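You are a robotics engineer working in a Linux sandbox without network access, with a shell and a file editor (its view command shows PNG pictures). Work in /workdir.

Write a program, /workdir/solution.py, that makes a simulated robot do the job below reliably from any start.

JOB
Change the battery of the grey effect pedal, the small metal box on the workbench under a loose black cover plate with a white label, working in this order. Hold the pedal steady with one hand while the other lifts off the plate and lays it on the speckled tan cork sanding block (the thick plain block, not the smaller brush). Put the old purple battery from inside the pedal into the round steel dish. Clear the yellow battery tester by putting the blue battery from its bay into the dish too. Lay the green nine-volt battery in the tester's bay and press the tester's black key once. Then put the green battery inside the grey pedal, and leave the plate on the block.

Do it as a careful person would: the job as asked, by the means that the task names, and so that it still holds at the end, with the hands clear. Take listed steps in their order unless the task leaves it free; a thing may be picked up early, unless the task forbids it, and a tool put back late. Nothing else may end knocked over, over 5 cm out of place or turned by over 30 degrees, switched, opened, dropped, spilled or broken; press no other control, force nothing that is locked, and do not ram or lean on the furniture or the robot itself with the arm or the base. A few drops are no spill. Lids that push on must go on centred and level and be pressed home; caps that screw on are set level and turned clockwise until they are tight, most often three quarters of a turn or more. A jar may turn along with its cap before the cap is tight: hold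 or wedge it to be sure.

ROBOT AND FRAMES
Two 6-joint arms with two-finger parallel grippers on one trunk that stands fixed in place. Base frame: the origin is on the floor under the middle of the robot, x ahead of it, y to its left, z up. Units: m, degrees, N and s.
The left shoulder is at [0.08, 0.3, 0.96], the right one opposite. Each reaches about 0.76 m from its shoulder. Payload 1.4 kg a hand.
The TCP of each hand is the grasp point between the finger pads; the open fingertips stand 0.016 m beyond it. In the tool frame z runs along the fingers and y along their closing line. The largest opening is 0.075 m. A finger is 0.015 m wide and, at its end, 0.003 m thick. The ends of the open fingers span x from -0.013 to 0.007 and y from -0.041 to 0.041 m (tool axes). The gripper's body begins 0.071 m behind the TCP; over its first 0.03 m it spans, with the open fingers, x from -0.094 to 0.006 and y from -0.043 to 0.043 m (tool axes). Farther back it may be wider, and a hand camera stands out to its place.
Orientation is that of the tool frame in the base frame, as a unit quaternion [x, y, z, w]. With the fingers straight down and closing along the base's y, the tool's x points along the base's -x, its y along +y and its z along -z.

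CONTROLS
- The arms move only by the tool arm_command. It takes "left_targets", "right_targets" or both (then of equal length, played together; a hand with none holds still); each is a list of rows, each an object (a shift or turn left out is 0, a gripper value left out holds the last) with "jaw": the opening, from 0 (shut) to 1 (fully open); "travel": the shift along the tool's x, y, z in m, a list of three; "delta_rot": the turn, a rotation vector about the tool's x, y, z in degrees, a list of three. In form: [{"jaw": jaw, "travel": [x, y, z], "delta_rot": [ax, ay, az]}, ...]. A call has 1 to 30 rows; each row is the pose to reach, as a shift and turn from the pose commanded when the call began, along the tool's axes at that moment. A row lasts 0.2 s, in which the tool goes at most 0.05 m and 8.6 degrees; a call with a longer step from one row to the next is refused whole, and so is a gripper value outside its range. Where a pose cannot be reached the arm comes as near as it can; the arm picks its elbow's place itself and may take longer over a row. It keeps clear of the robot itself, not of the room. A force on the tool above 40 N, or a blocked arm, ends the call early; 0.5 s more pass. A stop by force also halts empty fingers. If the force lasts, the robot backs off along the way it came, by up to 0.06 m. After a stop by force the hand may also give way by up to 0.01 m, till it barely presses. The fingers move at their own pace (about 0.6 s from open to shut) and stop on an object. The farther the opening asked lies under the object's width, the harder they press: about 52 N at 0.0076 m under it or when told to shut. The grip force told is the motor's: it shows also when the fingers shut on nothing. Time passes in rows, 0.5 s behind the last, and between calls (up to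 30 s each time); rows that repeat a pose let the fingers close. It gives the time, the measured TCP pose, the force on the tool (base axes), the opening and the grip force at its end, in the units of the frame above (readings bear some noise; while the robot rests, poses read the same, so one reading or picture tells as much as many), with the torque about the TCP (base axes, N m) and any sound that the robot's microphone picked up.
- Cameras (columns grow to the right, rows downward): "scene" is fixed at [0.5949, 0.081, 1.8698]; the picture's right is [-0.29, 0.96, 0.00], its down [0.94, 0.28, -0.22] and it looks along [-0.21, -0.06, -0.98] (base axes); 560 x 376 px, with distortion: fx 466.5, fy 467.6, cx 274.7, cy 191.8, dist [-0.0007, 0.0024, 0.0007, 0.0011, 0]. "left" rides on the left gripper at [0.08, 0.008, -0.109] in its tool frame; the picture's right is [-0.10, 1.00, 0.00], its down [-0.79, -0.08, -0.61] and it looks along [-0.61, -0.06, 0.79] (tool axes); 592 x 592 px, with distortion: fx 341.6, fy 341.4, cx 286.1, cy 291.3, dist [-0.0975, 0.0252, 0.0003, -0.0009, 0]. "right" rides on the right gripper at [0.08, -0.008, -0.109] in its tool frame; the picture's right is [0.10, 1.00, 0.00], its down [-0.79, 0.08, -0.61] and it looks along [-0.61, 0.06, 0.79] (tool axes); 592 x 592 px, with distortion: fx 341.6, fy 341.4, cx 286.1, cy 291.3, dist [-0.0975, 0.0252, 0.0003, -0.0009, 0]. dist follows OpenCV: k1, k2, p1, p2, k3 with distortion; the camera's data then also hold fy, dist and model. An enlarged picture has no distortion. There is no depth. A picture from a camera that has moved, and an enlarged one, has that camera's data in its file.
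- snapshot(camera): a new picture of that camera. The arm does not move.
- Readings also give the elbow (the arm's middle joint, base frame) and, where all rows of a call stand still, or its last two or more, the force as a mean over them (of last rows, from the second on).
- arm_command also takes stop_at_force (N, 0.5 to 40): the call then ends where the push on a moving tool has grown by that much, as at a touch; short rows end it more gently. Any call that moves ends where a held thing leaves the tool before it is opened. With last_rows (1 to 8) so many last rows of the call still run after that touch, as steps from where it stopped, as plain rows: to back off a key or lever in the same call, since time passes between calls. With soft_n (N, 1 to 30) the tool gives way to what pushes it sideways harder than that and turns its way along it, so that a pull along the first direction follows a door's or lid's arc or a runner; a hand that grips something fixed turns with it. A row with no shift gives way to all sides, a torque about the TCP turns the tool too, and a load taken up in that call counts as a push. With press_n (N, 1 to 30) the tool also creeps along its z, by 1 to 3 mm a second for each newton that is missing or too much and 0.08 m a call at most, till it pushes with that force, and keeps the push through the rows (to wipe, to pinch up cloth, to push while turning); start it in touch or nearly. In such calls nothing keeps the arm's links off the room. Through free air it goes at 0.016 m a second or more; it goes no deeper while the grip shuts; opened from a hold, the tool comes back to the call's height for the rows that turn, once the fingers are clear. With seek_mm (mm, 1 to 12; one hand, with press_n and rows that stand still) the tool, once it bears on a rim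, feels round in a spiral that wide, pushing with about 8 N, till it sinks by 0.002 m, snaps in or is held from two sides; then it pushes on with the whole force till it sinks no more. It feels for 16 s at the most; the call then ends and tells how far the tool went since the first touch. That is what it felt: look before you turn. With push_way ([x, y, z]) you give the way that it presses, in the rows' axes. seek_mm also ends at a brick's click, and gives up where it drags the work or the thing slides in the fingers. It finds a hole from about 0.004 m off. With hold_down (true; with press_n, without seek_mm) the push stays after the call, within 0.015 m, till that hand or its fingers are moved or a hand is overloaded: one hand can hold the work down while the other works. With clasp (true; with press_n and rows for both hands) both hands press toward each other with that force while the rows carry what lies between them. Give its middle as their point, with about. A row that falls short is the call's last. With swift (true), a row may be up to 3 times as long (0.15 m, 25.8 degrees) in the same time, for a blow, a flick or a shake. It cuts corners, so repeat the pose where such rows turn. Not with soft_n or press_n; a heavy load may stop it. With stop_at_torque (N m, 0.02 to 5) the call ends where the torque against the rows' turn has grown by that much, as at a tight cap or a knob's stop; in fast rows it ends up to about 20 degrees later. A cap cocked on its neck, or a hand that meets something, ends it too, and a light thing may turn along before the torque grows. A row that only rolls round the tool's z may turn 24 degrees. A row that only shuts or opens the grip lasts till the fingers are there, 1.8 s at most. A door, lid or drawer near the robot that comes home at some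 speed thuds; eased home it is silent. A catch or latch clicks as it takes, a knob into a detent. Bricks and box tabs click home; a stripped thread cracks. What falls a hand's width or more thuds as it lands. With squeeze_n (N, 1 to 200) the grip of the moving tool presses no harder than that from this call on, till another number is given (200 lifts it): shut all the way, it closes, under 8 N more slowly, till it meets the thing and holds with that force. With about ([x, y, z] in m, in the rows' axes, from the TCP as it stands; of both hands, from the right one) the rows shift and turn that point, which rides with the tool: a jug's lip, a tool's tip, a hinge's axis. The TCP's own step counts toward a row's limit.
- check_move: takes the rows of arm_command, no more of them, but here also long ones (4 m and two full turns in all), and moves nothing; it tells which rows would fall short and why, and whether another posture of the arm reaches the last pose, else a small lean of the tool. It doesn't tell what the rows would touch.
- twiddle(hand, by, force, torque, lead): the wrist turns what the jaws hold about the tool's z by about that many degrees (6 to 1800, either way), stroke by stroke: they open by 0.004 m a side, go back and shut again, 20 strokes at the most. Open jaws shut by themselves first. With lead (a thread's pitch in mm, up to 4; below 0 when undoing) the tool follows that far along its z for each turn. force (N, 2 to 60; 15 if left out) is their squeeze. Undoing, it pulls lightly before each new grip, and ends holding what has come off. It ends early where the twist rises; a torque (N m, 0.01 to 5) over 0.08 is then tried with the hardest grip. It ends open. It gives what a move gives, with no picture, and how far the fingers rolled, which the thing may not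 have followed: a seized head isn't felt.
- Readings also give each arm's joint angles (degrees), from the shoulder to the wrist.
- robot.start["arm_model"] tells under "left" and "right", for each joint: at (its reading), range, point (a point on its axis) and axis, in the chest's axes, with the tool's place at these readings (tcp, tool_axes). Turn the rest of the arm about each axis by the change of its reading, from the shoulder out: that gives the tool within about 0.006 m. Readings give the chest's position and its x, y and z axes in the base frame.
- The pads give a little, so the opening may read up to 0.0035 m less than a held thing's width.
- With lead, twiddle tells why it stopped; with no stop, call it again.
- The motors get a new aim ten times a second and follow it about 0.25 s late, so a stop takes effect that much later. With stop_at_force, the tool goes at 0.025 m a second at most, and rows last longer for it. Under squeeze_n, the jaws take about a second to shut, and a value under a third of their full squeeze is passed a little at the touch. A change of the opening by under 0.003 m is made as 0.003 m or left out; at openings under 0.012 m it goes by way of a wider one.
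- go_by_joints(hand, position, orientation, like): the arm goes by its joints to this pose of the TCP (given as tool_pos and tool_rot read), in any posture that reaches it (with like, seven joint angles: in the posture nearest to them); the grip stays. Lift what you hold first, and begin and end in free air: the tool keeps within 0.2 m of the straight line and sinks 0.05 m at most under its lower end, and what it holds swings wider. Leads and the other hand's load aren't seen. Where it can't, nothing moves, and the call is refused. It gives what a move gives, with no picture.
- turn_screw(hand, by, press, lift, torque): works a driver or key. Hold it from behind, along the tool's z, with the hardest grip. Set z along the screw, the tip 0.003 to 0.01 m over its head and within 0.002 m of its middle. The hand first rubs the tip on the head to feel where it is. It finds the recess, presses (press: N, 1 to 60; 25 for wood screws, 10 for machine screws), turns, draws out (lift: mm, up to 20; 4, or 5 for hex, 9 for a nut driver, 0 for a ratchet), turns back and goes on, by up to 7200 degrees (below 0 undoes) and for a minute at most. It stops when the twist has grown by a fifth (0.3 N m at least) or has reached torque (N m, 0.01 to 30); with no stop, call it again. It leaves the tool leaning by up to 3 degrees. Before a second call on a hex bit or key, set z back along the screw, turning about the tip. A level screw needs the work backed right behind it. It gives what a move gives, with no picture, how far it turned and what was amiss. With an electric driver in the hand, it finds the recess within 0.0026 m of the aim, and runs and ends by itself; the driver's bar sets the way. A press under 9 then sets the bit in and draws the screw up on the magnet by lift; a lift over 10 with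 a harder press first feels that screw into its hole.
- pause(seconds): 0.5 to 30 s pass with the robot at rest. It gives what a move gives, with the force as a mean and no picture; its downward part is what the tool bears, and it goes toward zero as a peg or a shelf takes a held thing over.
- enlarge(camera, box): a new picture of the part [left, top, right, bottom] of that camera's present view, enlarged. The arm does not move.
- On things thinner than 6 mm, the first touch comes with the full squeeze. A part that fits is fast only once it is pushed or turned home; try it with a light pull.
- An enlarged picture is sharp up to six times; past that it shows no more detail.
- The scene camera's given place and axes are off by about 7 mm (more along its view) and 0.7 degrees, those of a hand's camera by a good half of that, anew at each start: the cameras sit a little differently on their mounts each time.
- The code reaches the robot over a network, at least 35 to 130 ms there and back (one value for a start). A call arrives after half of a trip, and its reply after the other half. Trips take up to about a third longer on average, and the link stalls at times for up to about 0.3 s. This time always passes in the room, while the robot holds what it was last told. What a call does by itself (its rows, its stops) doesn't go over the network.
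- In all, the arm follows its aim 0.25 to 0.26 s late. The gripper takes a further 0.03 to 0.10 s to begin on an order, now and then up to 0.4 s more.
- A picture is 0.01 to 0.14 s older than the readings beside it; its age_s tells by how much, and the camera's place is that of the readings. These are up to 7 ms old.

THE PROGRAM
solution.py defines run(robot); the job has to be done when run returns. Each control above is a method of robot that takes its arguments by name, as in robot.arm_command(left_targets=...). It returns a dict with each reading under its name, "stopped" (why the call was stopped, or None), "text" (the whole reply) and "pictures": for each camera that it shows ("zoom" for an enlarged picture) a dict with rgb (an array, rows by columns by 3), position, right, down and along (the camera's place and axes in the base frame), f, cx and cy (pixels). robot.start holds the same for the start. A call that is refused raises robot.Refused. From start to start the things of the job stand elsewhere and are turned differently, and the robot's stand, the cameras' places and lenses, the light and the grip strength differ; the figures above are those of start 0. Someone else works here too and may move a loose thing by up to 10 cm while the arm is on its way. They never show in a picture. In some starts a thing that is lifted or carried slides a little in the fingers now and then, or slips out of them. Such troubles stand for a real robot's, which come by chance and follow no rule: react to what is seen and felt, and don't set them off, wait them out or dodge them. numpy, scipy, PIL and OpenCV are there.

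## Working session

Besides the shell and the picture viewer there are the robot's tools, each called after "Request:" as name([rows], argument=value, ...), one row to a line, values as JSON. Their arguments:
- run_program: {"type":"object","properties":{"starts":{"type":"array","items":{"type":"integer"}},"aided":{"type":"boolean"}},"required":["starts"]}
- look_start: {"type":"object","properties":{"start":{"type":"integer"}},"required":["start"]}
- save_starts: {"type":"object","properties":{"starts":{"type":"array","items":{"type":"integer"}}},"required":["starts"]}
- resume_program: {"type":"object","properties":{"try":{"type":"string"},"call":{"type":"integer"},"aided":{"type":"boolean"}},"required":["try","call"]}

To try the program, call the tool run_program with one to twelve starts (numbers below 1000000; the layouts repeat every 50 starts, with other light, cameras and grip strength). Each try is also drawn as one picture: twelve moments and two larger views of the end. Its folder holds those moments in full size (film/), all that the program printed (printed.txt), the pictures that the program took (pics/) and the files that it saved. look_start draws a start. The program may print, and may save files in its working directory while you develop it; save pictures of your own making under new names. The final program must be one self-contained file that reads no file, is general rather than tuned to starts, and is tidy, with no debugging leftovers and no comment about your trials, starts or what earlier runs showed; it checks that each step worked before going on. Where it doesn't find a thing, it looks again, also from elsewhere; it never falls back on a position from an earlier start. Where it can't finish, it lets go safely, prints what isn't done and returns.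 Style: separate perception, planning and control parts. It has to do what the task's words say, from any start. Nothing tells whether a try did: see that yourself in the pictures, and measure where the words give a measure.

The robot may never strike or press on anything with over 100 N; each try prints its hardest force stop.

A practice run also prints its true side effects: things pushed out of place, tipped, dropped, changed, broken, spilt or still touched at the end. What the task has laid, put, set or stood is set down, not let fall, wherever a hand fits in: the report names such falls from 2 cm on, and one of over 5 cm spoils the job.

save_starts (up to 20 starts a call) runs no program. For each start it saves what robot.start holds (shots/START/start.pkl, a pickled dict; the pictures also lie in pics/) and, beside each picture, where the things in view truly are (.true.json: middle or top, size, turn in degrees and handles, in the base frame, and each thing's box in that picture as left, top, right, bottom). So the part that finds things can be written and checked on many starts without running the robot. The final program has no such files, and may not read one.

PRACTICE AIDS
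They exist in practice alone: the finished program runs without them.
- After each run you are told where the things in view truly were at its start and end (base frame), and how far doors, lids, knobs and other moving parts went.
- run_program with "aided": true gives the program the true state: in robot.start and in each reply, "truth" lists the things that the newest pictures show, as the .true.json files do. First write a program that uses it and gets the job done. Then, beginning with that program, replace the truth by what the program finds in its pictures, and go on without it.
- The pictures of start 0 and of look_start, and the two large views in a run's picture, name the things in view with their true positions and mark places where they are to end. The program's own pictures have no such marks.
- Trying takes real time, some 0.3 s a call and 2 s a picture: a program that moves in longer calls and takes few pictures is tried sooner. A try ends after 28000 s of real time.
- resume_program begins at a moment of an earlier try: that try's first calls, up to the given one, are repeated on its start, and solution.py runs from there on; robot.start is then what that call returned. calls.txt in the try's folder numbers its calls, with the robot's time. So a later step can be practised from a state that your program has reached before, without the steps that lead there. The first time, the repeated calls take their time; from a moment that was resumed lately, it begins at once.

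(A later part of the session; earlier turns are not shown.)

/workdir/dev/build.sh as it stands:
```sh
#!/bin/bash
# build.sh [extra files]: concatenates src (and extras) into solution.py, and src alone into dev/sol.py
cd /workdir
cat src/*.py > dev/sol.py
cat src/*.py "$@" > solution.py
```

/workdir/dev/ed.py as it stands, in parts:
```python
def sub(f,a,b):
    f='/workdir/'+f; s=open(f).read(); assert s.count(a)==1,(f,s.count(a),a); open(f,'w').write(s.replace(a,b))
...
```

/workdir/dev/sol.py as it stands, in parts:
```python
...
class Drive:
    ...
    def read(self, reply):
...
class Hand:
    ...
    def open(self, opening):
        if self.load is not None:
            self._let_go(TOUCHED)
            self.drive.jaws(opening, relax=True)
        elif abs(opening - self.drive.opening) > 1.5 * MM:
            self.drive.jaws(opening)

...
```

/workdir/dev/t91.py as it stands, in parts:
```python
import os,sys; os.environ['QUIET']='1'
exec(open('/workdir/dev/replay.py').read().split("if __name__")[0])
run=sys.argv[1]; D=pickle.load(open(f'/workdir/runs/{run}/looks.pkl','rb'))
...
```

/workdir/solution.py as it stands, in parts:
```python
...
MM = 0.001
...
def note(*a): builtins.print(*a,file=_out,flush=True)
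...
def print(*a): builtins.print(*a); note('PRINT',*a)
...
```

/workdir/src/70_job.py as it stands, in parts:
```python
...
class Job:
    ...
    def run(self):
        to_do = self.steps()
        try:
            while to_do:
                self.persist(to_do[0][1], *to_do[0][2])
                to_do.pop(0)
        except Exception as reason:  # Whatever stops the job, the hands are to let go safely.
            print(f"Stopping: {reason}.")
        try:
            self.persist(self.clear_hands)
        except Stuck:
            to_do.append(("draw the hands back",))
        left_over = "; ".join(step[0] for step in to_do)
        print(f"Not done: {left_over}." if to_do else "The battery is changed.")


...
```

Request:
run_program(starts=[262,263,264,265,266,267,268,269,270,271,272,273], aided=true)

```text
start 262: the program ran to its end; ended at 468 s after 206 calls; force stops 0; side effects: none; picture: runs/053_start262/film.png
truly, at the start (base frame, m): grey effect pedal middle [0.47, 0.03, 0.904], turned 0.0 degrees; pedal base plate middle [0.445, 0.036, 0.929], turned 0.0 degrees; sanding block middle [0.397, 0.188, 0.895], turned 53.0 degrees; old nine-volt battery middle [0.498, 0.029, 0.904], turned -90.0 degrees; steel parts dish middle [0.55, 0.2, 0.901], turned -90.0 degrees; blue nine-volt battery middle [0.502, -0.125, 0.902], turned -90.0 degrees; green nine-volt battery middle [0.454, -0.076, 0.888], turned 90.0 degrees; tester bay top [0.502, -0.123, 0.894], turned -90.0 degrees; battery test key middle [0.502, -0.185, 0.909], slid to -0.0 (shut 0.0, open 0.002); battery tester middle [0.52, -0.15, 0.893], turned -90.0 degrees; pot holding block middle [0.675, 0.355, 0.895], turned -90.0 degrees; red hookup wire middle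 [0.675, 0.338, 0.908], turned -90.0 degrees; volume pot middle [0.675, 0.37, 0.903], turned -90.0 degrees; top bench drawer middle [0.535, -0.57, 0.76], slid to 0.0 (shut 0.0, open 0.36); desoldering wick middle [0.691, 0.214, 0.884], turned -20.0 degrees; red plectrum middle [0.664, 0.145, 0.881], turned -60.0 degrees
truly, at the end (base frame, m): grey effect pedal middle [0.47, 0.029, 0.904], turned 1.0 degrees; pedal base plate middle [0.401, 0.189, 0.911], turned 53.0 degrees; sanding block middle [0.397, 0.188, 0.895], turned 53.0 degrees; old nine-volt battery middle [0.534, 0.218, 0.902], turned 28.0 degrees; steel parts dish middle [0.55, 0.2, 0.901], turned -90.0 degrees; blue nine-volt battery middle [0.57, 0.181, 0.902], turned 28.0 degrees; green nine-volt battery middle [0.5, 0.031, 0.904], turned -87.0 degrees; tester bay top [0.501, -0.123, 0.894], turned -89.0 degrees; battery test key middle [0.501, -0.185, 0.909], slid to -0.0 (shut 0.0, open 0.002); battery tester middle [0.519, -0.149, 0.893], turned -89.0 degrees; grey pedal jack middle [0.446, -0.009, 0.902], turned to 0.0 degrees (shut 0.0, open 8.0); volume pot middle [0.675, 0.37, 0.903], turned -90.0 degrees; red hookup wire middle [0.675, 0.338, 0.908], turned -90.0 degrees; pot holding block middle [0.675, 0.355, 0.895], turned -90.0 degrees; desoldering wick middle [0.691, 0.214, 0.884], turned -20.0 degrees; spare guitar neck middle [0.678, -0.409, 0.89], turned -90.0 degrees
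truly, parts that move: battery test key slides from 0 (shut) to 2 (open) mm: -0 at the start, -0 to 2 on the way, -0 at the end; top bench drawer slides from 0 (shut) to 360 (open) mm: 0 at the start, 0 to 0 on the way, 0 at the end; grey pedal jack turns from 0 (shut) to 8 (open) degrees: 0 at the start, 0 to 0 on the way, 0 at the end
Trying again: the pedal is not where it was.
The battery is changed.
real time 710

start 263: the program ran to its end; ended at 336 s after 169 calls; force stops 0; side effects: none; picture: runs/053_start263/film.png
truly, at the start (base frame, m): grey effect pedal middle [0.42, 0.03, 0.904], turned 0.0 degrees; pedal base plate middle [0.395, 0.036, 0.929], turned 0.0 degrees; sanding block middle [0.324, 0.187, 0.895], turned -92.0 degrees; old nine-volt battery middle [0.448, 0.029, 0.904], turned -90.0 degrees; steel parts dish middle [0.5, 0.2, 0.901], turned -90.0 degrees; blue nine-volt battery middle [0.452, -0.125, 0.902], turned -90.0 degrees; green nine-volt battery middle [0.322, -0.113, 0.888], turned 103.0 degrees; tester bay top [0.452, -0.123, 0.894], turned -90.0 degrees; battery test key middle [0.452, -0.185, 0.909], slid to -0.0 (shut 0.0, open 0.002); red hookup wire middle [0.625, 0.338, 0.908], turned -90.0 degrees; volume pot middle [0.625, 0.37, 0.903], turned -90.0 degrees; pot holding block middle [0.625, 0.355, 0.895], turned -90.0 degrees; desoldering wick middle [0.641, 0.214, 0.884], turned -20.0 degrees; red plectrum middle [0.614, 0.145, 0.881], turned -60.0 degrees; top bench drawer middle [0.485, -0.57, 0.76], slid to 0.0 (shut 0.0, open 0.36); blue plectrum middle [0.61, 0.109, 0.881], turned 10.0 degrees
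truly, at the end (base frame, m): grey effect pedal middle [0.421, 0.03, 0.904], turned 0.0 degrees; pedal base plate middle [0.326, 0.188, 0.911], turned -92.0 degrees; old nine-volt battery middle [0.519, 0.183, 0.902], turned 30.0 degrees; steel parts dish middle [0.5, 0.2, 0.901], turned -90.0 degrees; blue nine-volt battery middle [0.487, 0.219, 0.902], turned 30.0 degrees; green nine-volt battery middle [0.451, 0.031, 0.904], turned -90.0 degrees; tester bay top [0.453, -0.125, 0.894], turned -90.0 degrees; battery test key middle [0.452, -0.187, 0.909], slid to -0.0 (shut 0.0, open 0.002); battery tester middle [0.47, -0.151, 0.893], turned -90.0 degrees; grey pedal jack middle [0.397, -0.009, 0.902], turned to 0.0 degrees (shut 0.0, open 8.0); volume pot middle [0.625, 0.37, 0.903], turned -90.0 degrees; red hookup wire middle [0.625, 0.338, 0.908], turned -90.0 degrees; pot holding block middle [0.625, 0.355, 0.895], turned -90.0 degrees; spare guitar neck middle [0.628, -0.409, 0.89], turned -90.0 degrees; desoldering wick middle [0.641, 0.214, 0.884], turned -20.0 degrees; scorched soldering board middle [0.665, 0.365, 0.883], turned -90.0 degrees
truly, parts that move: battery test key slides from 0 (shut) to 2 (open) mm: -0 at the start, -0 to 2 on the way, -0 at the end; top bench drawer slides from 0 (shut) to 360 (open) mm: 0 at the start, 0 to 0 on the way, 0 at the end; grey pedal jack turns from 0 (shut) to 8 (open) degrees: 0 at the start, 0 to 0 on the way, 0 at the end
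The battery is changed.
real time 542

start 264: the program ran to its end; ended at 390 s after 190 calls; force stops 0; side effects: none; picture: runs/053_start264/film.png
truly, at the start (base frame, m): grey effect pedal middle [0.52, -0.02, 0.904], turned 0.0 degrees; pedal base plate middle [0.495, -0.014, 0.929], turned 0.0 degrees; sanding block middle [0.452, 0.178, 0.895], turned 52.0 degrees; old nine-volt battery middle [0.548, -0.021, 0.904], turned -90.0 degrees; steel parts dish middle [0.6, 0.15, 0.901], turned -90.0 degrees; blue nine-volt battery middle [0.552, -0.175, 0.902], turned -90.0 degrees; green nine-volt battery middle [0.432, -0.122, 0.888], turned 123.0 degrees; tester bay top [0.552, -0.173, 0.894], turned -90.0 degrees; battery test key middle [0.552, -0.235, 0.909], slid to -0.0 (shut 0.0, open 0.002); battery tester middle [0.57, -0.2, 0.893], turned -90.0 degrees; grey pedal jack middle [0.496, -0.059, 0.902], turned to 0.0 degrees (shut 0.0, open 8.0); pot holding block middle [0.725, 0.305, 0.895], turned -90.0 degrees; volume pot middle [0.725, 0.32, 0.903], turned -90.0 degrees; red hookup wire middle [0.725, 0.288, 0.908], turned -90.0 degrees; desoldering wick middle [0.741, 0.164, 0.884], turned -20.0 degrees; top bench drawer middle [0.585, -0.62, 0.76], slid to 0.0 (shut 0.0, open 0.36)
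truly, at the end (base frame, m): grey effect pedal middle [0.52, -0.023, 0.904], turned 0.0 degrees; pedal base plate middle [0.46, 0.179, 0.911], turned 52.0 degrees; sanding block middle [0.452, 0.178, 0.895], turned 52.0 degrees; old nine-volt battery middle [0.605, 0.123, 0.902], turned 1.0 degrees; steel parts dish middle [0.6, 0.15, 0.901], turned -90.0 degrees; blue nine-volt battery middle [0.583, 0.168, 0.902], turned 0.0 degrees; green nine-volt battery middle [0.548, -0.022, 0.904], turned -89.0 degrees; tester bay top [0.557, -0.173, 0.894], turned -91.0 degrees; battery test key middle [0.556, -0.234, 0.909], slid to -0.0 (shut 0.0, open 0.002); battery tester middle [0.574, -0.2, 0.893], turned -91.0 degrees; grey pedal jack middle [0.496, -0.061, 0.902], turned to 0.0 degrees (shut 0.0, open 8.0)
truly, parts that move: battery test key slides from 0 (shut) to 2 (open) mm: -0 at the start, -0 to 2 on the way, -0 at the end; grey pedal jack turns from 0 (shut) to 8 (open) degrees: 0 at the start, 0 to 0 on the way, 0 at the end; top bench drawer slides from 0 (shut) to 360 (open) mm: 0 at the start, 0 to 0 on the way, 0 at the end
The battery is changed.
real time 659

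start 265: the program ran to its end; ended at 468 s after 244 calls; force stops 0; side effects: none; picture: runs/053_start265/film.png
truly, at the start (base frame, m): grey effect pedal middle [0.47, -0.02, 0.904], turned 0.0 degrees; pedal base plate middle [0.445, -0.014, 0.929], turned 0.0 degrees; sanding block middle [0.388, 0.197, 0.895], turned -22.0 degrees; old nine-volt battery middle [0.498, -0.021, 0.904], turned -90.0 degrees; steel parts dish middle [0.55, 0.15, 0.901], turned -90.0 degrees; blue nine-volt battery middle [0.502, -0.175, 0.902], turned -90.0 degrees; green nine-volt battery middle [0.363, -0.116, 0.888], turned -16.0 degrees; tester bay top [0.502, -0.173, 0.894], turned -90.0 degrees; battery test key middle [0.502, -0.235, 0.909], slid to -0.0 (shut 0.0, open 0.002); battery tester middle [0.52, -0.2, 0.893], turned -90.0 degrees; desoldering wick middle [0.691, 0.164, 0.884], turned -20.0 degrees; scorched soldering board middle [0.715, 0.315, 0.883], turned -90.0 degrees; top bench drawer middle [0.535, -0.62, 0.76], slid to 0.0 (shut 0.0, open 0.36); red plectrum middle [0.664, 0.095, 0.881], turned -60.0 degrees; spare guitar neck middle [0.678, -0.459, 0.89], turned -90.0 degrees; blue plectrum middle [0.66, 0.059, 0.881], turned 10.0 degrees
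truly, at the end (base frame, m): grey effect pedal middle [0.471, -0.02, 0.904], turned -1.0 degrees; pedal base plate middle [0.39, 0.198, 0.911], turned -22.0 degrees; old nine-volt battery middle [0.552, 0.126, 0.902], turned 0.0 degrees; steel parts dish middle [0.55, 0.15, 0.901], turned -90.0 degrees; blue nine-volt battery middle [0.539, 0.175, 0.902], turned -151.0 degrees; green nine-volt battery middle [0.502, -0.018, 0.904], turned -89.0 degrees; tester bay top [0.501, -0.173, 0.894], turned -90.0 degrees; battery test key middle [0.501, -0.235, 0.909], slid to -0.0 (shut 0.0, open 0.002); battery tester middle [0.519, -0.2, 0.893], turned -90.0 degrees; grey pedal jack middle [0.447, -0.058, 0.902], turned to 0.0 degrees (shut 0.0, open 8.0); volume pot middle [0.675, 0.32, 0.903], turned -90.0 degrees; pot holding block middle [0.675, 0.305, 0.895], turned -90.0 degrees; red hookup wire middle [0.675, 0.288, 0.908], turned -90.0 degrees
truly, parts that move: battery test key slides from 0 (shut) to 2 (open) mm: -0 at the start, -0 to 2 on the way, -0 at the end; top bench drawer slides from 0 (shut) to 360 (open) mm: 0 at the start, 0 to 0 on the way, 0 at the end; grey pedal jack turns from 0 (shut) to 8 (open) degrees: 0 at the start, 0 to 0 on the way, 0 at the end
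Trying again: the purple battery slipped out of the left hand.
Trying again: the green battery is not where it was.
Trying again: the green battery slipped out of the right hand.
The battery is changed.
real time 690

start 266: the program ran to its end; ended at 358 s after 206 calls; force stops 0; side effects: none; picture: runs/053_start266/film.png
truly, at the start (base frame, m): grey effect pedal middle [0.47, -0.02, 0.904], turned 0.0 degrees; pedal base plate middle [0.445, -0.014, 0.929], turned 0.0 degrees; sanding block middle [0.394, 0.18, 0.895], turned -169.0 degrees; old nine-volt battery middle [0.498, -0.021, 0.904], turned -90.0 degrees; steel parts dish middle [0.55, 0.15, 0.901], turned -90.0 degrees; blue nine-volt battery middle [0.502, -0.175, 0.902], turned -90.0 degrees; green nine-volt battery middle [0.443, -0.164, 0.888], turned -87.0 degrees; tester bay top [0.502, -0.173, 0.894], turned -90.0 degrees; battery test key middle [0.502, -0.235, 0.909], slid to -0.0 (shut 0.0, open 0.002); battery tester middle [0.52, -0.2, 0.893], turned -90.0 degrees; desoldering wick middle [0.691, 0.164, 0.884], turned -20.0 degrees; scorched soldering board middle [0.715, 0.315, 0.883], turned -90.0 degrees; top bench drawer middle [0.535, -0.62, 0.76], slid to 0.0 (shut 0.0, open 0.36); red plectrum middle [0.664, 0.095, 0.881], turned -60.0 degrees; spare guitar neck middle [0.678, -0.459, 0.89], turned -90.0 degrees; blue plectrum middle [0.66, 0.059, 0.881], turned 10.0 degrees
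truly, at the end (base frame, m): grey effect pedal middle [0.47, -0.02, 0.904], turned 0.0 degrees; pedal base plate middle [0.396, 0.179, 0.911], turned 10.0 degrees; old nine-volt battery middle [0.572, 0.167, 0.902], turned -60.0 degrees; steel parts dish middle [0.55, 0.15, 0.901], turned -90.0 degrees; blue nine-volt battery middle [0.535, 0.135, 0.902], turned -60.0 degrees; green nine-volt battery middle [0.502, -0.019, 0.904], turned -91.0 degrees; tester bay top [0.502, -0.173, 0.894], turned -90.0 degrees; battery test key middle [0.502, -0.234, 0.909], slid to -0.0 (shut 0.0, open 0.002); battery tester middle [0.519, -0.199, 0.893], turned -90.0 degrees; grey pedal jack middle [0.445, -0.058, 0.902], turned to 0.0 degrees (shut 0.0, open 8.0); volume pot middle [0.675, 0.32, 0.903], turned -90.0 degrees; pot holding block middle [0.675, 0.305, 0.895], turned -90.0 degrees; red hookup wire middle [0.675, 0.288, 0.908], turned -90.0 degrees
truly, parts that move: battery test key slides from 0 (shut) to 2 (open) mm: -0 at the start, -0 to 2 on the way, -0 at the end; top bench drawer slides from 0 (shut) to 360 (open) mm: 0 at the start, 0 to 0 on the way, 0 at the end; grey pedal jack turns from 0 (shut) to 8 (open) degrees: 0 at the start, 0 to 0 on the way, 0 at the end
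The battery is changed.
real time 569

start 267: the program ran to its end; ended at 413 s after 213 calls; force stops 0; side effects: none; picture: runs/053_start267/film.png
truly, at the start (base frame, m): grey effect pedal middle [0.47, 0.03, 0.904], turned 0.0 degrees; pedal base plate middle [0.445, 0.036, 0.929], turned 0.0 degrees; sanding block middle [0.389, 0.186, 0.895], turned -160.0 degrees; old nine-volt battery middle [0.498, 0.029, 0.904], turned -90.0 degrees; steel parts dish middle [0.55, 0.2, 0.901], turned -90.0 degrees; blue nine-volt battery middle [0.502, -0.125, 0.902], turned -90.0 degrees; green nine-volt battery middle [0.474, -0.036, 0.888], turned -174.0 degrees; tester bay top [0.502, -0.123, 0.894], turned -90.0 degrees; battery test key middle [0.502, -0.185, 0.909], slid to -0.0 (shut 0.0, open 0.002); battery tester middle [0.52, -0.15, 0.893], turned -90.0 degrees; top bench drawer middle [0.535, -0.57, 0.76], slid to 0.0 (shut 0.0, open 0.36); pot holding block middle [0.675, 0.355, 0.895], turned -90.0 degrees; red hookup wire middle [0.675, 0.338, 0.908], turned -90.0 degrees; desoldering wick middle [0.691, 0.214, 0.884], turned -20.0 degrees; volume pot middle [0.675, 0.37, 0.903], turned -90.0 degrees; red plectrum middle [0.664, 0.145, 0.881], turned -60.0 degrees
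truly, at the end (base frame, m): grey effect pedal middle [0.47, 0.029, 0.904], turned 1.0 degrees; pedal base plate middle [0.392, 0.187, 0.911], turned 20.0 degrees; sanding block middle [0.389, 0.186, 0.895], turned -160.0 degrees; old nine-volt battery middle [0.572, 0.184, 0.902], turned 30.0 degrees; steel parts dish middle [0.55, 0.2, 0.901], turned -90.0 degrees; blue nine-volt battery middle [0.533, 0.219, 0.902], turned -121.0 degrees; green nine-volt battery middle [0.499, 0.029, 0.904], turned -89.0 degrees; tester bay top [0.508, -0.123, 0.894], turned -91.0 degrees; battery test key middle [0.506, -0.184, 0.909], slid to -0.0 (shut 0.0, open 0.002); battery tester middle [0.525, -0.15, 0.893], turned -91.0 degrees; grey pedal jack middle [0.446, -0.01, 0.902], turned to 0.0 degrees (shut 0.0, open 8.0); volume pot middle [0.675, 0.37, 0.903], turned -90.0 degrees; red hookup wire middle [0.675, 0.338, 0.908], turned -90.0 degrees; pot holding block middle [0.675, 0.355, 0.895], turned -90.0 degrees
truly, parts that move: battery test key slides from 0 (shut) to 2 (open) mm: -0 at the start, -0 to 2 on the way, -0 at the end; top bench drawer slides from 0 (shut) to 360 (open) mm: 0 at the start, 0 to 0 on the way, 0 at the end; grey pedal jack turns from 0 (shut) to 8 (open) degrees: 0 at the start, 0 to 0 on the way, 0 at the end
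The battery is changed.
real time 633

start 268: the program ran to its end; ended at 368 s after 189 calls; force stops 0; side effects: none; picture: runs/053_start268/film.png
truly, at the start (base frame, m): grey effect pedal middle [0.47, -0.02, 0.904], turned 0.0 degrees; pedal base plate middle [0.445, -0.014, 0.929], turned 0.0 degrees; sanding block middle [0.384, 0.15, 0.895], turned -26.0 degrees; old nine-volt battery middle [0.498, -0.021, 0.904], turned -90.0 degrees; steel parts dish middle [0.55, 0.15, 0.901], turned -90.0 degrees; blue nine-volt battery middle [0.502, -0.175, 0.902], turned -90.0 degrees; green nine-volt battery middle [0.376, -0.177, 0.888], turned -40.0 degrees; tester bay top [0.502, -0.173, 0.894], turned -90.0 degrees; battery test key middle [0.502, -0.235, 0.909], slid to -0.0 (shut 0.0, open 0.002); battery tester middle [0.52, -0.2, 0.893], turned -90.0 degrees; pot holding block middle [0.675, 0.305, 0.895], turned -90.0 degrees; volume pot middle [0.675, 0.32, 0.903], turned -90.0 degrees; red hookup wire middle [0.675, 0.288, 0.908], turned -90.0 degrees; desoldering wick middle [0.691, 0.164, 0.884], turned -20.0 degrees; scorched soldering board middle [0.715, 0.315, 0.883], turned -90.0 degrees; top bench drawer middle [0.535, -0.62, 0.76], slid to 0.0 (shut 0.0, open 0.36)
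truly, at the end (base frame, m): grey effect pedal middle [0.47, -0.02, 0.904], turned 0.0 degrees; pedal base plate middle [0.39, 0.15, 0.911], turned -25.0 degrees; sanding block middle [0.384, 0.15, 0.895], turned -26.0 degrees; old nine-volt battery middle [0.536, 0.168, 0.902], turned 30.0 degrees; steel parts dish middle [0.55, 0.15, 0.901], turned -90.0 degrees; blue nine-volt battery middle [0.571, 0.132, 0.902], turned -119.0 degrees; green nine-volt battery middle [0.5, -0.02, 0.904], turned -90.0 degrees; tester bay top [0.503, -0.175, 0.894], turned -90.0 degrees; battery test key middle [0.503, -0.236, 0.909], slid to -0.0 (shut 0.0, open 0.002); battery tester middle [0.52, -0.201, 0.893], turned -90.0 degrees; grey pedal jack middle [0.445, -0.059, 0.902], turned to 0.0 degrees (shut 0.0, open 8.0)
truly, parts that move: battery test key slides from 0 (shut) to 2 (open) mm: -0 at the start, -0 to 2 on the way, -0 at the end; top bench drawer slides from 0 (shut) to 360 (open) mm: 0 at the start, 0 to 0 on the way, 0 at the end; grey pedal jack turns from 0 (shut) to 8 (open) degrees: 0 at the start, 0 to 0 on the way, 0 at the end
Trying again: the green battery is not where it was.
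The battery is changed.
real time 613

start 269: the program ran to its end; ended at 391 s after 197 calls; force stops 0; side effects: none; picture: runs/053_start269/film.png
truly, at the start (base frame, m): grey effect pedal middle [0.42, -0.02, 0.904], turned 0.0 degrees; pedal base plate middle [0.395, -0.014, 0.929], turned 0.0 degrees; sanding block middle [0.391, 0.091, 0.895], turned -44.0 degrees; old nine-volt battery middle [0.448, -0.021, 0.904], turned -90.0 degrees; steel parts dish middle [0.489, 0.268, 0.901], turned -85.0 degrees; blue nine-volt battery middle [0.452, -0.175, 0.902], turned -90.0 degrees; green nine-volt battery middle [0.385, -0.114, 0.888], turned 148.0 degrees; tester bay top [0.452, -0.173, 0.894], turned -90.0 degrees; battery test key middle [0.452, -0.235, 0.909], slid to -0.0 (shut 0.0, open 0.002); volume pot middle [0.625, 0.32, 0.903], turned -90.0 degrees; red hookup wire middle [0.625, 0.288, 0.908], turned -90.0 degrees; pot holding block middle [0.625, 0.305, 0.895], turned -90.0 degrees; desoldering wick middle [0.641, 0.164, 0.884], turned -20.0 degrees; battery tester middle [0.47, -0.2, 0.893], turned -90.0 degrees; scorched soldering board middle [0.665, 0.315, 0.883], turned -90.0 degrees; red plectrum middle [0.614, 0.095, 0.881], turned -60.0 degrees
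truly, at the end (base frame, m): grey effect pedal middle [0.42, -0.02, 0.904], turned 0.0 degrees; pedal base plate middle [0.395, 0.09, 0.911], turned -44.0 degrees; old nine-volt battery middle [0.508, 0.252, 0.902], turned 30.0 degrees; steel parts dish middle [0.489, 0.268, 0.901], turned -84.0 degrees; blue nine-volt battery middle [0.475, 0.287, 0.902], turned 30.0 degrees; green nine-volt battery middle [0.451, -0.02, 0.904], turned -89.0 degrees; tester bay top [0.453, -0.173, 0.894], turned -90.0 degrees; battery test key middle [0.452, -0.235, 0.909], slid to -0.0 (shut 0.0, open 0.002); battery tester middle [0.47, -0.2, 0.893], turned -90.0 degrees; grey pedal jack middle [0.396, -0.059, 0.902], turned to 0.0 degrees (shut 0.0, open 8.0); volume pot middle [0.625, 0.32, 0.903], turned -90.0 degrees; red hookup wire middle [0.625, 0.288, 0.908], turned -90.0 degrees; pot holding block middle [0.625, 0.305, 0.895], turned -90.0 degrees; spare guitar neck middle [0.628, -0.459, 0.89], turned -90.0 degrees; desoldering wick middle [0.641, 0.164, 0.884], turned -20.0 degrees; scorched soldering board middle [0.665, 0.315, 0.883], turned -90.0 degrees
truly, parts that move: battery test key slides from 0 (shut) to 2 (open) mm: -0 at the start, -0 to 2 on the way, -0 at the end; top bench drawer slides from 0 (shut) to 360 (open) mm: 0 at the start, 0 to 0 on the way, 0 at the end; grey pedal jack turns from 0 (shut) to 8 (open) degrees: 0 at the start, 0 to 0 on the way, 0 at the end
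Trying again: the green battery is not where it was.
The battery is changed.
real time 626

start 270: the program ran to its end; ended at 319 s after 172 calls; force stops 0; side effects: none; picture: runs/053_start270/film.png
truly, at the start (base frame, m): grey effect pedal middle [0.42, -0.02, 0.904], turned 0.0 degrees; pedal base plate middle [0.395, -0.014, 0.929], turned 0.0 degrees; sanding block middle [0.342, 0.228, 0.895], turned 37.0 degrees; old nine-volt battery middle [0.448, -0.021, 0.904], turned -90.0 degrees; steel parts dish middle [0.5, 0.15, 0.901], turned -90.0 degrees; blue nine-volt battery middle [0.452, -0.175, 0.902], turned -90.0 degrees; green nine-volt battery middle [0.314, -0.131, 0.888], turned 164.0 degrees; tester bay top [0.452, -0.173, 0.894], turned -90.0 degrees; battery test key middle [0.452, -0.235, 0.909], slid to -0.0 (shut 0.0, open 0.002); volume pot middle [0.625, 0.32, 0.903], turned -90.0 degrees; red hookup wire middle [0.625, 0.288, 0.908], turned -90.0 degrees; pot holding block middle [0.625, 0.305, 0.895], turned -90.0 degrees; battery tester middle [0.47, -0.2, 0.893], turned -90.0 degrees; desoldering wick middle [0.641, 0.164, 0.884], turned -20.0 degrees; scorched soldering board middle [0.665, 0.315, 0.883], turned -90.0 degrees; red plectrum middle [0.614, 0.095, 0.881], turned -60.0 degrees
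truly, at the end (base frame, m): grey effect pedal middle [0.42, -0.02, 0.904], turned 0.0 degrees; pedal base plate middle [0.342, 0.228, 0.911], turned 37.0 degrees; sanding block middle [0.342, 0.228, 0.895], turned 37.0 degrees; old nine-volt battery middle [0.484, 0.13, 0.902], turned -60.0 degrees; steel parts dish middle [0.5, 0.15, 0.901], turned -90.0 degrees; blue nine-volt battery middle [0.53, 0.152, 0.902], turned -60.0 degrees; green nine-volt battery middle [0.451, -0.018, 0.904], turned -90.0 degrees; tester bay top [0.453, -0.173, 0.894], turned -91.0 degrees; battery test key middle [0.452, -0.235, 0.909], slid to -0.0 (shut 0.0, open 0.002); battery tester middle [0.471, -0.2, 0.893], turned -91.0 degrees; grey pedal jack middle [0.396, -0.058, 0.902], turned to 0.0 degrees (shut 0.0, open 8.0); volume pot middle [0.625, 0.32, 0.903], turned -90.0 degrees; pot holding block middle [0.625, 0.305, 0.895], turned -90.0 degrees; red hookup wire middle [0.625, 0.288, 0.908], turned -90.0 degrees; spare guitar neck middle [0.628, -0.459, 0.89], turned -90.0 degrees; desoldering wick middle [0.641, 0.164, 0.884], turned -20.0 degrees
truly, parts that move: battery test key slides from 0 (shut) to 2 (open) mm: -0 at the start, -0 to 2 on the way, -0 at the end; top bench drawer slides from 0 (shut) to 360 (open) mm: 0 at the start, 0 to 0 on the way, 0 at the end; grey pedal jack turns from 0 (shut) to 8 (open) degrees: 0 at the start, 0 to 0 on the way, 0 at the end
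The battery is changed.
real time 539

start 271: the program ran to its end; ended at 312 s after 171 calls; force stops 0; side effects: none; picture: runs/053_start271/film.png
truly, at the start (base frame, m): grey effect pedal middle [0.42, -0.02, 0.904], turned 0.0 degrees; pedal base plate middle [0.395, -0.014, 0.929], turned 0.0 degrees; sanding block middle [0.345, 0.19, 0.895], turned -64.0 degrees; old nine-volt battery middle [0.448, -0.021, 0.904], turned -90.0 degrees; steel parts dish middle [0.5, 0.15, 0.901], turned -90.0 degrees; blue nine-volt battery middle [0.452, -0.175, 0.902], turned -90.0 degrees; green nine-volt battery middle [0.385, -0.168, 0.888], turned -52.0 degrees; tester bay top [0.452, -0.173, 0.894], turned -90.0 degrees; battery test key middle [0.452, -0.235, 0.909], slid to -0.0 (shut 0.0, open 0.002); volume pot middle [0.625, 0.32, 0.903], turned -90.0 degrees; red hookup wire middle [0.625, 0.288, 0.908], turned -90.0 degrees; pot holding block middle [0.625, 0.305, 0.895], turned -90.0 degrees; battery tester middle [0.47, -0.2, 0.893], turned -90.0 degrees; desoldering wick middle [0.641, 0.164, 0.884], turned -20.0 degrees; scorched soldering board middle [0.665, 0.315, 0.883], turned -90.0 degrees; grey pedal jack middle [0.396, -0.059, 0.902], turned to 0.0 degrees (shut 0.0, open 8.0)
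truly, at the end (base frame, m): grey effect pedal middle [0.42, -0.02, 0.904], turned 0.0 degrees; pedal base plate middle [0.348, 0.191, 0.911], turned -64.0 degrees; sanding block middle [0.345, 0.189, 0.895], turned -63.0 degrees; old nine-volt battery middle [0.52, 0.131, 0.902], turned 30.0 degrees; steel parts dish middle [0.5, 0.15, 0.901], turned -90.0 degrees; blue nine-volt battery middle [0.479, 0.158, 0.902], turned -118.0 degrees; green nine-volt battery middle [0.451, -0.017, 0.904], turned -89.0 degrees; tester bay top [0.453, -0.173, 0.894], turned -90.0 degrees; battery test key middle [0.452, -0.234, 0.909], slid to -0.0 (shut 0.0, open 0.002); battery tester middle [0.47, -0.199, 0.893], turned -90.0 degrees; grey pedal jack middle [0.396, -0.059, 0.902], turned to 0.0 degrees (shut 0.0, open 8.0); volume pot middle [0.625, 0.32, 0.903], turned -90.0 degrees; pot holding block middle [0.625, 0.305, 0.895], turned -90.0 degrees; red hookup wire middle [0.625, 0.288, 0.908], turned -90.0 degrees; spare guitar neck middle [0.628, -0.459, 0.89], turned -90.0 degrees; desoldering wick middle [0.641, 0.164, 0.884], turned -20.0 degrees
truly, parts that move: battery test key slides from 0 (shut) to 2 (open) mm: -0 at the start, -0 to 2 on the way, -0 at the end; grey pedal jack turns from 0 (shut) to 8 (open) degrees: 0 at the start, 0 to 0 on the way, 0 at the end; top bench drawer slides from 0 (shut) to 360 (open) mm: 0 at the start, 0 to 0 on the way, 0 at the end
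The battery is changed.
real time 514

start 272: the program ran to its end; ended at 372 s after 211 calls; force stops 0; side effects: none; picture: runs/053_start272/film.png
truly, at the start (base frame, m): grey effect pedal middle [0.47, -0.07, 0.904], turned 0.0 degrees; pedal base plate middle [0.445, -0.064, 0.929], turned 0.0 degrees; sanding block middle [0.41, 0.17, 0.895], turned -61.0 degrees; old nine-volt battery middle [0.498, -0.071, 0.904], turned -90.0 degrees; steel parts dish middle [0.55, 0.1, 0.901], turned -90.0 degrees; blue nine-volt battery middle [0.502, -0.225, 0.902], turned -90.0 degrees; green nine-volt battery middle [0.384, -0.19, 0.888], turned 116.0 degrees; tester bay top [0.502, -0.223, 0.894], turned -90.0 degrees; battery test key middle [0.502, -0.285, 0.909], slid to -0.0 (shut 0.0, open 0.002); battery tester middle [0.52, -0.25, 0.893], turned -90.0 degrees; grey pedal jack middle [0.446, -0.109, 0.902], turned to 0.0 degrees (shut 0.0, open 8.0); desoldering wick middle [0.691, 0.114, 0.884], turned -20.0 degrees; scorched soldering board middle [0.715, 0.265, 0.883], turned -90.0 degrees; red plectrum middle [0.664, 0.045, 0.881], turned -60.0 degrees; spare guitar neck middle [0.678, -0.509, 0.89], turned -90.0 degrees
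truly, at the end (base frame, m): grey effect pedal middle [0.47, -0.07, 0.904], turned 0.0 degrees; pedal base plate middle [0.414, 0.169, 0.911], turned -61.0 degrees; old nine-volt battery middle [0.536, 0.087, 0.902], turned 31.0 degrees; steel parts dish middle [0.55, 0.1, 0.901], turned -90.0 degrees; blue nine-volt battery middle [0.57, 0.12, 0.902], turned -61.0 degrees; green nine-volt battery middle [0.5, -0.067, 0.904], turned -83.0 degrees; tester bay top [0.503, -0.222, 0.894], turned -90.0 degrees; battery test key middle [0.503, -0.284, 0.909], slid to -0.0 (shut 0.0, open 0.002); battery tester middle [0.521, -0.249, 0.893], turned -90.0 degrees; grey pedal jack middle [0.446, -0.108, 0.902], turned to 0.0 degrees (shut 0.0, open 8.0); volume pot middle [0.675, 0.27, 0.903], turned -90.0 degrees; pot holding block middle [0.675, 0.255, 0.895], turned -90.0 degrees
truly, parts that move: battery test key slides from 0 (shut) to 2 (open) mm: -0 at the start, -0 to 2 on the way, -0 at the end; grey pedal jack turns from 0 (shut) to 8 (open) degrees: 0 at the start, 0 to 0 on the way, 0 at the end; case latch wing turns from 0 (shut) to 180 (open) degrees: 0 at the start, 0 to 0 on the way, 0 at the end
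Trying again: the purple battery slipped out of the right hand.
The battery is changed.
real time 593

start 273: the program ran to its end; ended at 358 s after 185 calls; force stops 0; side effects: none; picture: runs/053_start273/film.png
truly, at the start (base frame, m): grey effect pedal middle [0.42, 0.03, 0.904], turned 0.0 degrees; pedal base plate middle [0.395, 0.036, 0.929], turned 0.0 degrees; sanding block middle [0.364, 0.282, 0.895], turned -86.0 degrees; old nine-volt battery middle [0.448, 0.029, 0.904], turned -90.0 degrees; steel parts dish middle [0.5, 0.2, 0.901], turned -90.0 degrees; blue nine-volt battery middle [0.452, -0.125, 0.902], turned -90.0 degrees; green nine-volt battery middle [0.347, -0.075, 0.888], turned 47.0 degrees; tester bay top [0.452, -0.123, 0.894], turned -90.0 degrees; battery test key middle [0.452, -0.185, 0.909], slid to -0.0 (shut 0.0, open 0.002); red hookup wire middle [0.625, 0.338, 0.908], turned -90.0 degrees; volume pot middle [0.625, 0.37, 0.903], turned -90.0 degrees; pot holding block middle [0.625, 0.355, 0.895], turned -90.0 degrees; desoldering wick middle [0.641, 0.214, 0.884], turned -20.0 degrees; red plectrum middle [0.614, 0.145, 0.881], turned -60.0 degrees; top bench drawer middle [0.485, -0.57, 0.76], slid to 0.0 (shut 0.0, open 0.36); blue plectrum middle [0.61, 0.109, 0.881], turned 10.0 degrees
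truly, at the end (base frame, m): grey effect pedal middle [0.421, 0.029, 0.904], turned 0.0 degrees; pedal base plate middle [0.367, 0.283, 0.911], turned -85.0 degrees; sanding block middle [0.364, 0.282, 0.895], turned -86.0 degrees; old nine-volt battery middle [0.518, 0.182, 0.902], turned 29.0 degrees; steel parts dish middle [0.5, 0.2, 0.901], turned -90.0 degrees; blue nine-volt battery middle [0.488, 0.22, 0.902], turned 31.0 degrees; green nine-volt battery middle [0.452, 0.031, 0.904], turned -90.0 degrees; tester bay top [0.451, -0.123, 0.894], turned -90.0 degrees; battery test key middle [0.451, -0.185, 0.909], slid to -0.0 (shut 0.0, open 0.002); battery tester middle [0.469, -0.15, 0.893], turned -90.0 degrees; grey pedal jack middle [0.397, -0.009, 0.902], turned to 0.0 degrees (shut 0.0, open 8.0); volume pot middle [0.625, 0.37, 0.903], turned -90.0 degrees; red hookup wire middle [0.625, 0.338, 0.908], turned -90.0 degrees; pot holding block middle [0.625, 0.355, 0.895], turned -90.0 degrees; spare guitar neck middle [0.628, -0.409, 0.89], turned -90.0 degrees; desoldering wick middle [0.641, 0.214, 0.884], turned -20.0 degrees
truly, parts that move: battery test key slides from 0 (shut) to 2 (open) mm: -0 at the start, -0 to 2 on the way, -0 at the end; top bench drawer slides from 0 (shut) to 360 (open) mm: 0 at the start, 0 to 0 on the way, 0 at the end; grey pedal jack turns from 0 (shut) to 8 (open) degrees: 0 at the start, 0 to 0 on the way, 0 at the end
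The battery is changed.
real time 559
```

```bash
cd /workdir; for d in runs/053_*; do echo -n "$(basename $d | cut -c10-): $(grep -o click $d/trace.txt | wc -l)  "; done; echo; ls runs/053_start262 | grep -v "^v"; head -c 600 runs/053_start262/calls.txt; grep -c click runs/053_start262/calls.txt; grep -rl click runs/053_start262 | head; cp -r src dev/src_053; dev/build.sh; cmp solution.py dev/sol.py; wc solution.py; python3 - <<'EOF'
import ast,re,collections
s=open('/workdir/solution.py').read(); t=ast.parse(s)
words=collections.Counter(re.findall(r'[A-Za-z_]\w*',s))
for n in ast.walk(t):
    if isinstance(n,(ast.FunctionDef,ast.ClassDef)) and words[n.name]<2: print('unused',n.name)
    if isinstance(n,(ast.Import,ast.ImportFrom)):
        for a in n.names:
            if words[a.asname or a.name]<2: print('unused import',a.name)
    if isinstance(n,ast.FunctionDef):
        st={x.id for x in ast.walk(n) if isinstance(x,ast.Name) and isinstance(x.ctx,ast.Store)}|{a.arg for a in n.args.args}
        ld={x.id for x in ast.walk(n) if isinstance(x,ast.Name) and isinstance(x.ctx,ast.Load)}
        u=st-ld-{'_','self'}
        if u: print(n.name,u)
for n in t.body:
    if isinstance(n,ast.Assign):
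        for x in ast.walk(n.targets[0]):
            if isinstance(x,ast.Name) and words[x.id]<2: print('unused const',x.id)
print(re.findall(r'.*print\(.*',s))
EOF
```

```text
262: 1  263: 1  264: 1  265: 1  266: 1  267: 1  268: 1  269: 1  270: 1  271: 1  272: 1  273: 1  
calls.txt
film
film.png
looks.pkl
pics
printed.txt
solution.py
trace.txt
1 2.8 s arm_command
2 5.4 s arm_command
3 7.9 s arm_command
4 10.3 s arm_command
5 10.5 s snapshot
6 24.1 s arm_command
7 24.2 s enlarge
8 24.6 s snapshot
9 30.6 s arm_command
10 34.9 s arm_command
11 35.0 s enlarge
12 35.4 s snapshot
13 41.0 s arm_command
14 45.7 s arm_command
15 45.9 s snapshot
16 55.9 s arm_command
17 61.2 s arm_command
18 61.3 s snapshot
19 64.1 s arm_command
20 67.8 s arm_command
21 67.9 s snapshot
22 70.2 s arm_command
23 70.3 s snapshot
24 72.8 s arm_command
25 78.7 s arm_command
26 78.9 s snapshot
27 85.6 s arm_command
28 85.7 s snapshot
29 103.2 s arm_command
30 108.50
runs/053_start262/solution.py
runs/053_start262/trace.txt
  2766  15988 134811 solution.py
unused __getitem__
unused __matmul__
unused __call__
blocks {'swell'}
unused __len__
spots {'score'}
_slopes {'tool'}
['    def read_print(battery, view, camera):', '        self.scene.read_print(battery, *self.last)', '                print(f"Trying again: {error.args[0]}.")', '            print(f"Stopping: {reason}.")', '        print(f"Not done: {left_over}." if to_do else "The battery is changed.")']
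```

```bash
cd /workdir && grep -n -A4 "def blocks" src/*.py | cut -c1-140; grep -n "score" src/32_search.py | cut -c1-130; grep -n -A6 "def _slopes" src/*.py | cut -c1-140; grep -n "key_pressed" src/*.py
```

```text
src/20_shapes.py:163:    def blocks(self, eye, points, swell):
src/20_shapes.py-164-        """Which of the sight lines from eye to points pass through the solid parts, swollen."""
src/20_shapes.py-165-        ray = (points - eye)[:, None]
src/20_shapes.py-166-        ray = np.where(np.abs(ray) < 1e-9, 1e-9, ray)
src/20_shapes.py-167-        core = np.maximum(self.halves + swell, 0.2 * MM)
--
src/20_shapes.py:186:    def blocks(self, eye, points, swell):
src/20_shapes.py-187-        heights = np.linspace(self.BOTTOM + 1, self.TOP - 1, 12) * MM
src/20_shapes.py-188-        share = (heights - eye[2]) / np.minimum(points[:, 2:] - eye[2], -1e-6)
src/20_shapes.py-189-        reach = np.linalg.norm(eye[:2] + share[..., None] * (points - eye)[:, None, :2], axis=2)
src/20_shapes.py-190-        inside = reach < np.linspace(self.FLOOR + 1.5, self.RIM - 3, 12) * MM
58:        """The places where the shape's patches fit best: (score, x, y, yaw), best first."""
62:        scores = np.zeros((len(yaws), *self.CELLS), np.float32)
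63:        for score, c, s in zip(scores, np.cos(np.radians(yaws)), np.sin(np.radians(yaws))):
70:                score += weight * total / np.maximum(seen, 0.7 if weight > 0 else 0.2)
73:            k, i, j = np.unravel_index(scores.argmax(), scores.shape)
74:            found.append((float(scores[k, i, j]), *self.place(i, j), yaws[k]))
76:            scores[(np.abs(wrap(yaws - yaws[k], shape.period)) <= 45)[:, None, None] & near] = -1
src/30_vision.py:241:    def _slopes(self, points, k):
src/30_vision.py-242-        """Pixel motion of points on thing k for a twist of the camera and of that thing."""
src/30_vision.py-243-        pixels = self.view.project(points, self.camera)
src/30_vision.py-244-        shift = np.stack([(self.view.project(points + a * 1e-5, self.camera) - pixels) / 1e-5
src/30_vision.py-245-                          for a in np.eye(3)], -1)
src/30_vision.py-246-        slopes = np.zeros((len(points), 2, 6 * len(self.poses)))
src/30_vision.py-247-        for index, sign in ((0, -1), (k + 1, 1)):
--
src/34_scene.py:288:    def _slopes(self, q, point):
src/34_scene.py-289-        tool, slopes = self.model.slopes(q + self.state[:6])
src/34_scene.py-290-        slopes = np.hstack([slopes, np.eye(6)])
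src/34_scene.py-291-        slopes[:3] += np.cross(slopes[3:].T, point - self.pose(q).p).T
src/34_scene.py-292-        return slopes
src/34_scene.py-293-
src/34_scene.py-294-    def expect(self, q, camera, jolted=False):
src/70_job.py:14:        self.key_push, self.key_pressed = 12 * MM, False
src/70_job.py:228:        if self.key_pressed:
src/70_job.py:255:            self.key_pressed = any("click" in sound for sound in hand.drive.sounds)
src/70_job.py:256:        if not self.key_pressed:
```

```bash
cd /workdir && python3 - <<'EOF'
import sys; sys.path.insert(0,'/workdir/dev')
from ed import *
sub('src/34_scene.py','''        tool, slopes = self.model.slopes(q + self.state[:6])
        slopes = np.hstack([slopes, np.eye(6)])
''','''        slopes = np.hstack([self.model.slopes(q + self.state[:6])[1], np.eye(6)])
''')
sub('src/70_job.py','self.key_push, self.key_pressed = 12 * MM, False','self.key_push, self.clicks = 12 * MM, 0')
sub('src/70_job.py','        if self.key_pressed:\n','        if self.clicks:\n')
sub('src/70_job.py','self.key_pressed = any("click" in sound for sound in hand.drive.sounds)','self.clicks = sum(sound.count("click") for sound in hand.drive.sounds)')
sub('src/70_job.py','        if not self.key_pressed:\n','        if not self.clicks:\n')
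sub('src/70_job.py','''            to_do.append(("draw the hands back",))
''','''            to_do.append(("draw the hands back",))
        if self.clicks > 1:
            to_do.append((f"press the key just once (it clicked {self.clicks} times)",))
''')
EOF
dev/build.sh; awk 'length>100' solution.py; python3 -c "import solution"; diff -r dev/src_053 src | grep -c "^>"; grep -c "truth\|pickle\|note(" solution.py; tail -22 solution.py
```

```text
7
0
                ("check the result", self.review, (goals,))]

    def run(self):
        to_do = self.steps()
        try:
            while to_do:
                self.persist(to_do[0][1], *to_do[0][2])
                to_do.pop(0)
        except Exception as reason:  # Whatever stops the job, the hands are to let go safely.
            print(f"Stopping: {reason}.")
        try:
            self.persist(self.clear_hands)
        except Stuck:
            to_do.append(("draw the hands back",))
        if self.clicks > 1:
            to_do.append((f"press the key just once (it clicked {self.clicks} times)",))
        left_over = "; ".join(step[0] for step in to_do)
        print(f"Not done: {left_over}." if to_do else "The battery is changed.")


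def run(robot):
    Job(robot).run()
```

Request:
run_program(starts=[274], aided=true)

```text
start 274: the program ran to its end; ended at 338 s after 188 calls; force stops 0; side effects: none; picture: runs/054_start274/film.png
truly, at the start (base frame, m): grey effect pedal middle [0.47, -0.02, 0.904], turned 0.0 degrees; pedal base plate middle [0.445, -0.014, 0.929], turned 0.0 degrees; sanding block middle [0.391, 0.204, 0.895], turned 82.0 degrees; old nine-volt battery middle [0.498, -0.021, 0.904], turned -90.0 degrees; steel parts dish middle [0.537, 0.145, 0.901], turned -93.0 degrees; blue nine-volt battery middle [0.502, -0.175, 0.902], turned -90.0 degrees; green nine-volt battery middle [0.368, -0.099, 0.888], turned -58.0 degrees; tester bay top [0.502, -0.173, 0.894], turned -90.0 degrees; battery test key middle [0.502, -0.235, 0.909], slid to -0.0 (shut 0.0, open 0.002); battery tester middle [0.52, -0.2, 0.893], turned -90.0 degrees; pot holding block middle [0.675, 0.305, 0.895], turned -90.0 degrees; volume pot middle [0.675, 0.32, 0.903], turned -90.0 degrees; red hookup wire middle [0.675, 0.288, 0.908], turned -90.0 degrees; desoldering wick middle [0.691, 0.164, 0.884], turned -20.0 degrees; scorched soldering board middle [0.715, 0.315, 0.883], turned -90.0 degrees; top bench drawer middle [0.535, -0.62, 0.76], slid to 0.0 (shut 0.0, open 0.36)
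truly, at the end (base frame, m): grey effect pedal middle [0.47, -0.021, 0.904], turned 0.0 degrees; pedal base plate middle [0.392, 0.205, 0.911], turned -98.0 degrees; sanding block middle [0.391, 0.204, 0.895], turned 82.0 degrees; old nine-volt battery middle [0.519, 0.127, 0.902], turned -119.0 degrees; steel parts dish middle [0.537, 0.145, 0.901], turned -93.0 degrees; blue nine-volt battery middle [0.558, 0.165, 0.902], turned -60.0 degrees; green nine-volt battery middle [0.5, -0.02, 0.904], turned -90.0 degrees; tester bay top [0.504, -0.173, 0.894], turned -91.0 degrees; battery test key middle [0.503, -0.235, 0.909], slid to -0.0 (shut 0.0, open 0.002); battery tester middle [0.521, -0.2, 0.893], turned -91.0 degrees; grey pedal jack middle [0.445, -0.059, 0.902], turned to -0.0 degrees (shut 0.0, open 8.0); volume pot middle [0.675, 0.32, 0.903], turned -90.0 degrees; pot holding block middle [0.675, 0.305, 0.895], turned -90.0 degrees; red hookup wire middle [0.675, 0.288, 0.908], turned -90.0 degrees
truly, parts that move: battery test key slides from 0 (shut) to 2 (open) mm: -0 at the start, -0 to 2 on the way, -0 at the end; top bench drawer slides from 0 (shut) to 360 (open) mm: 0 at the start, 0 to 0 on the way, 0 at the end; grey pedal jack turns from 0 (shut) to 8 (open) degrees: 0 at the start, 0 to 0 on the way, -0 at the end
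The battery is changed.
```

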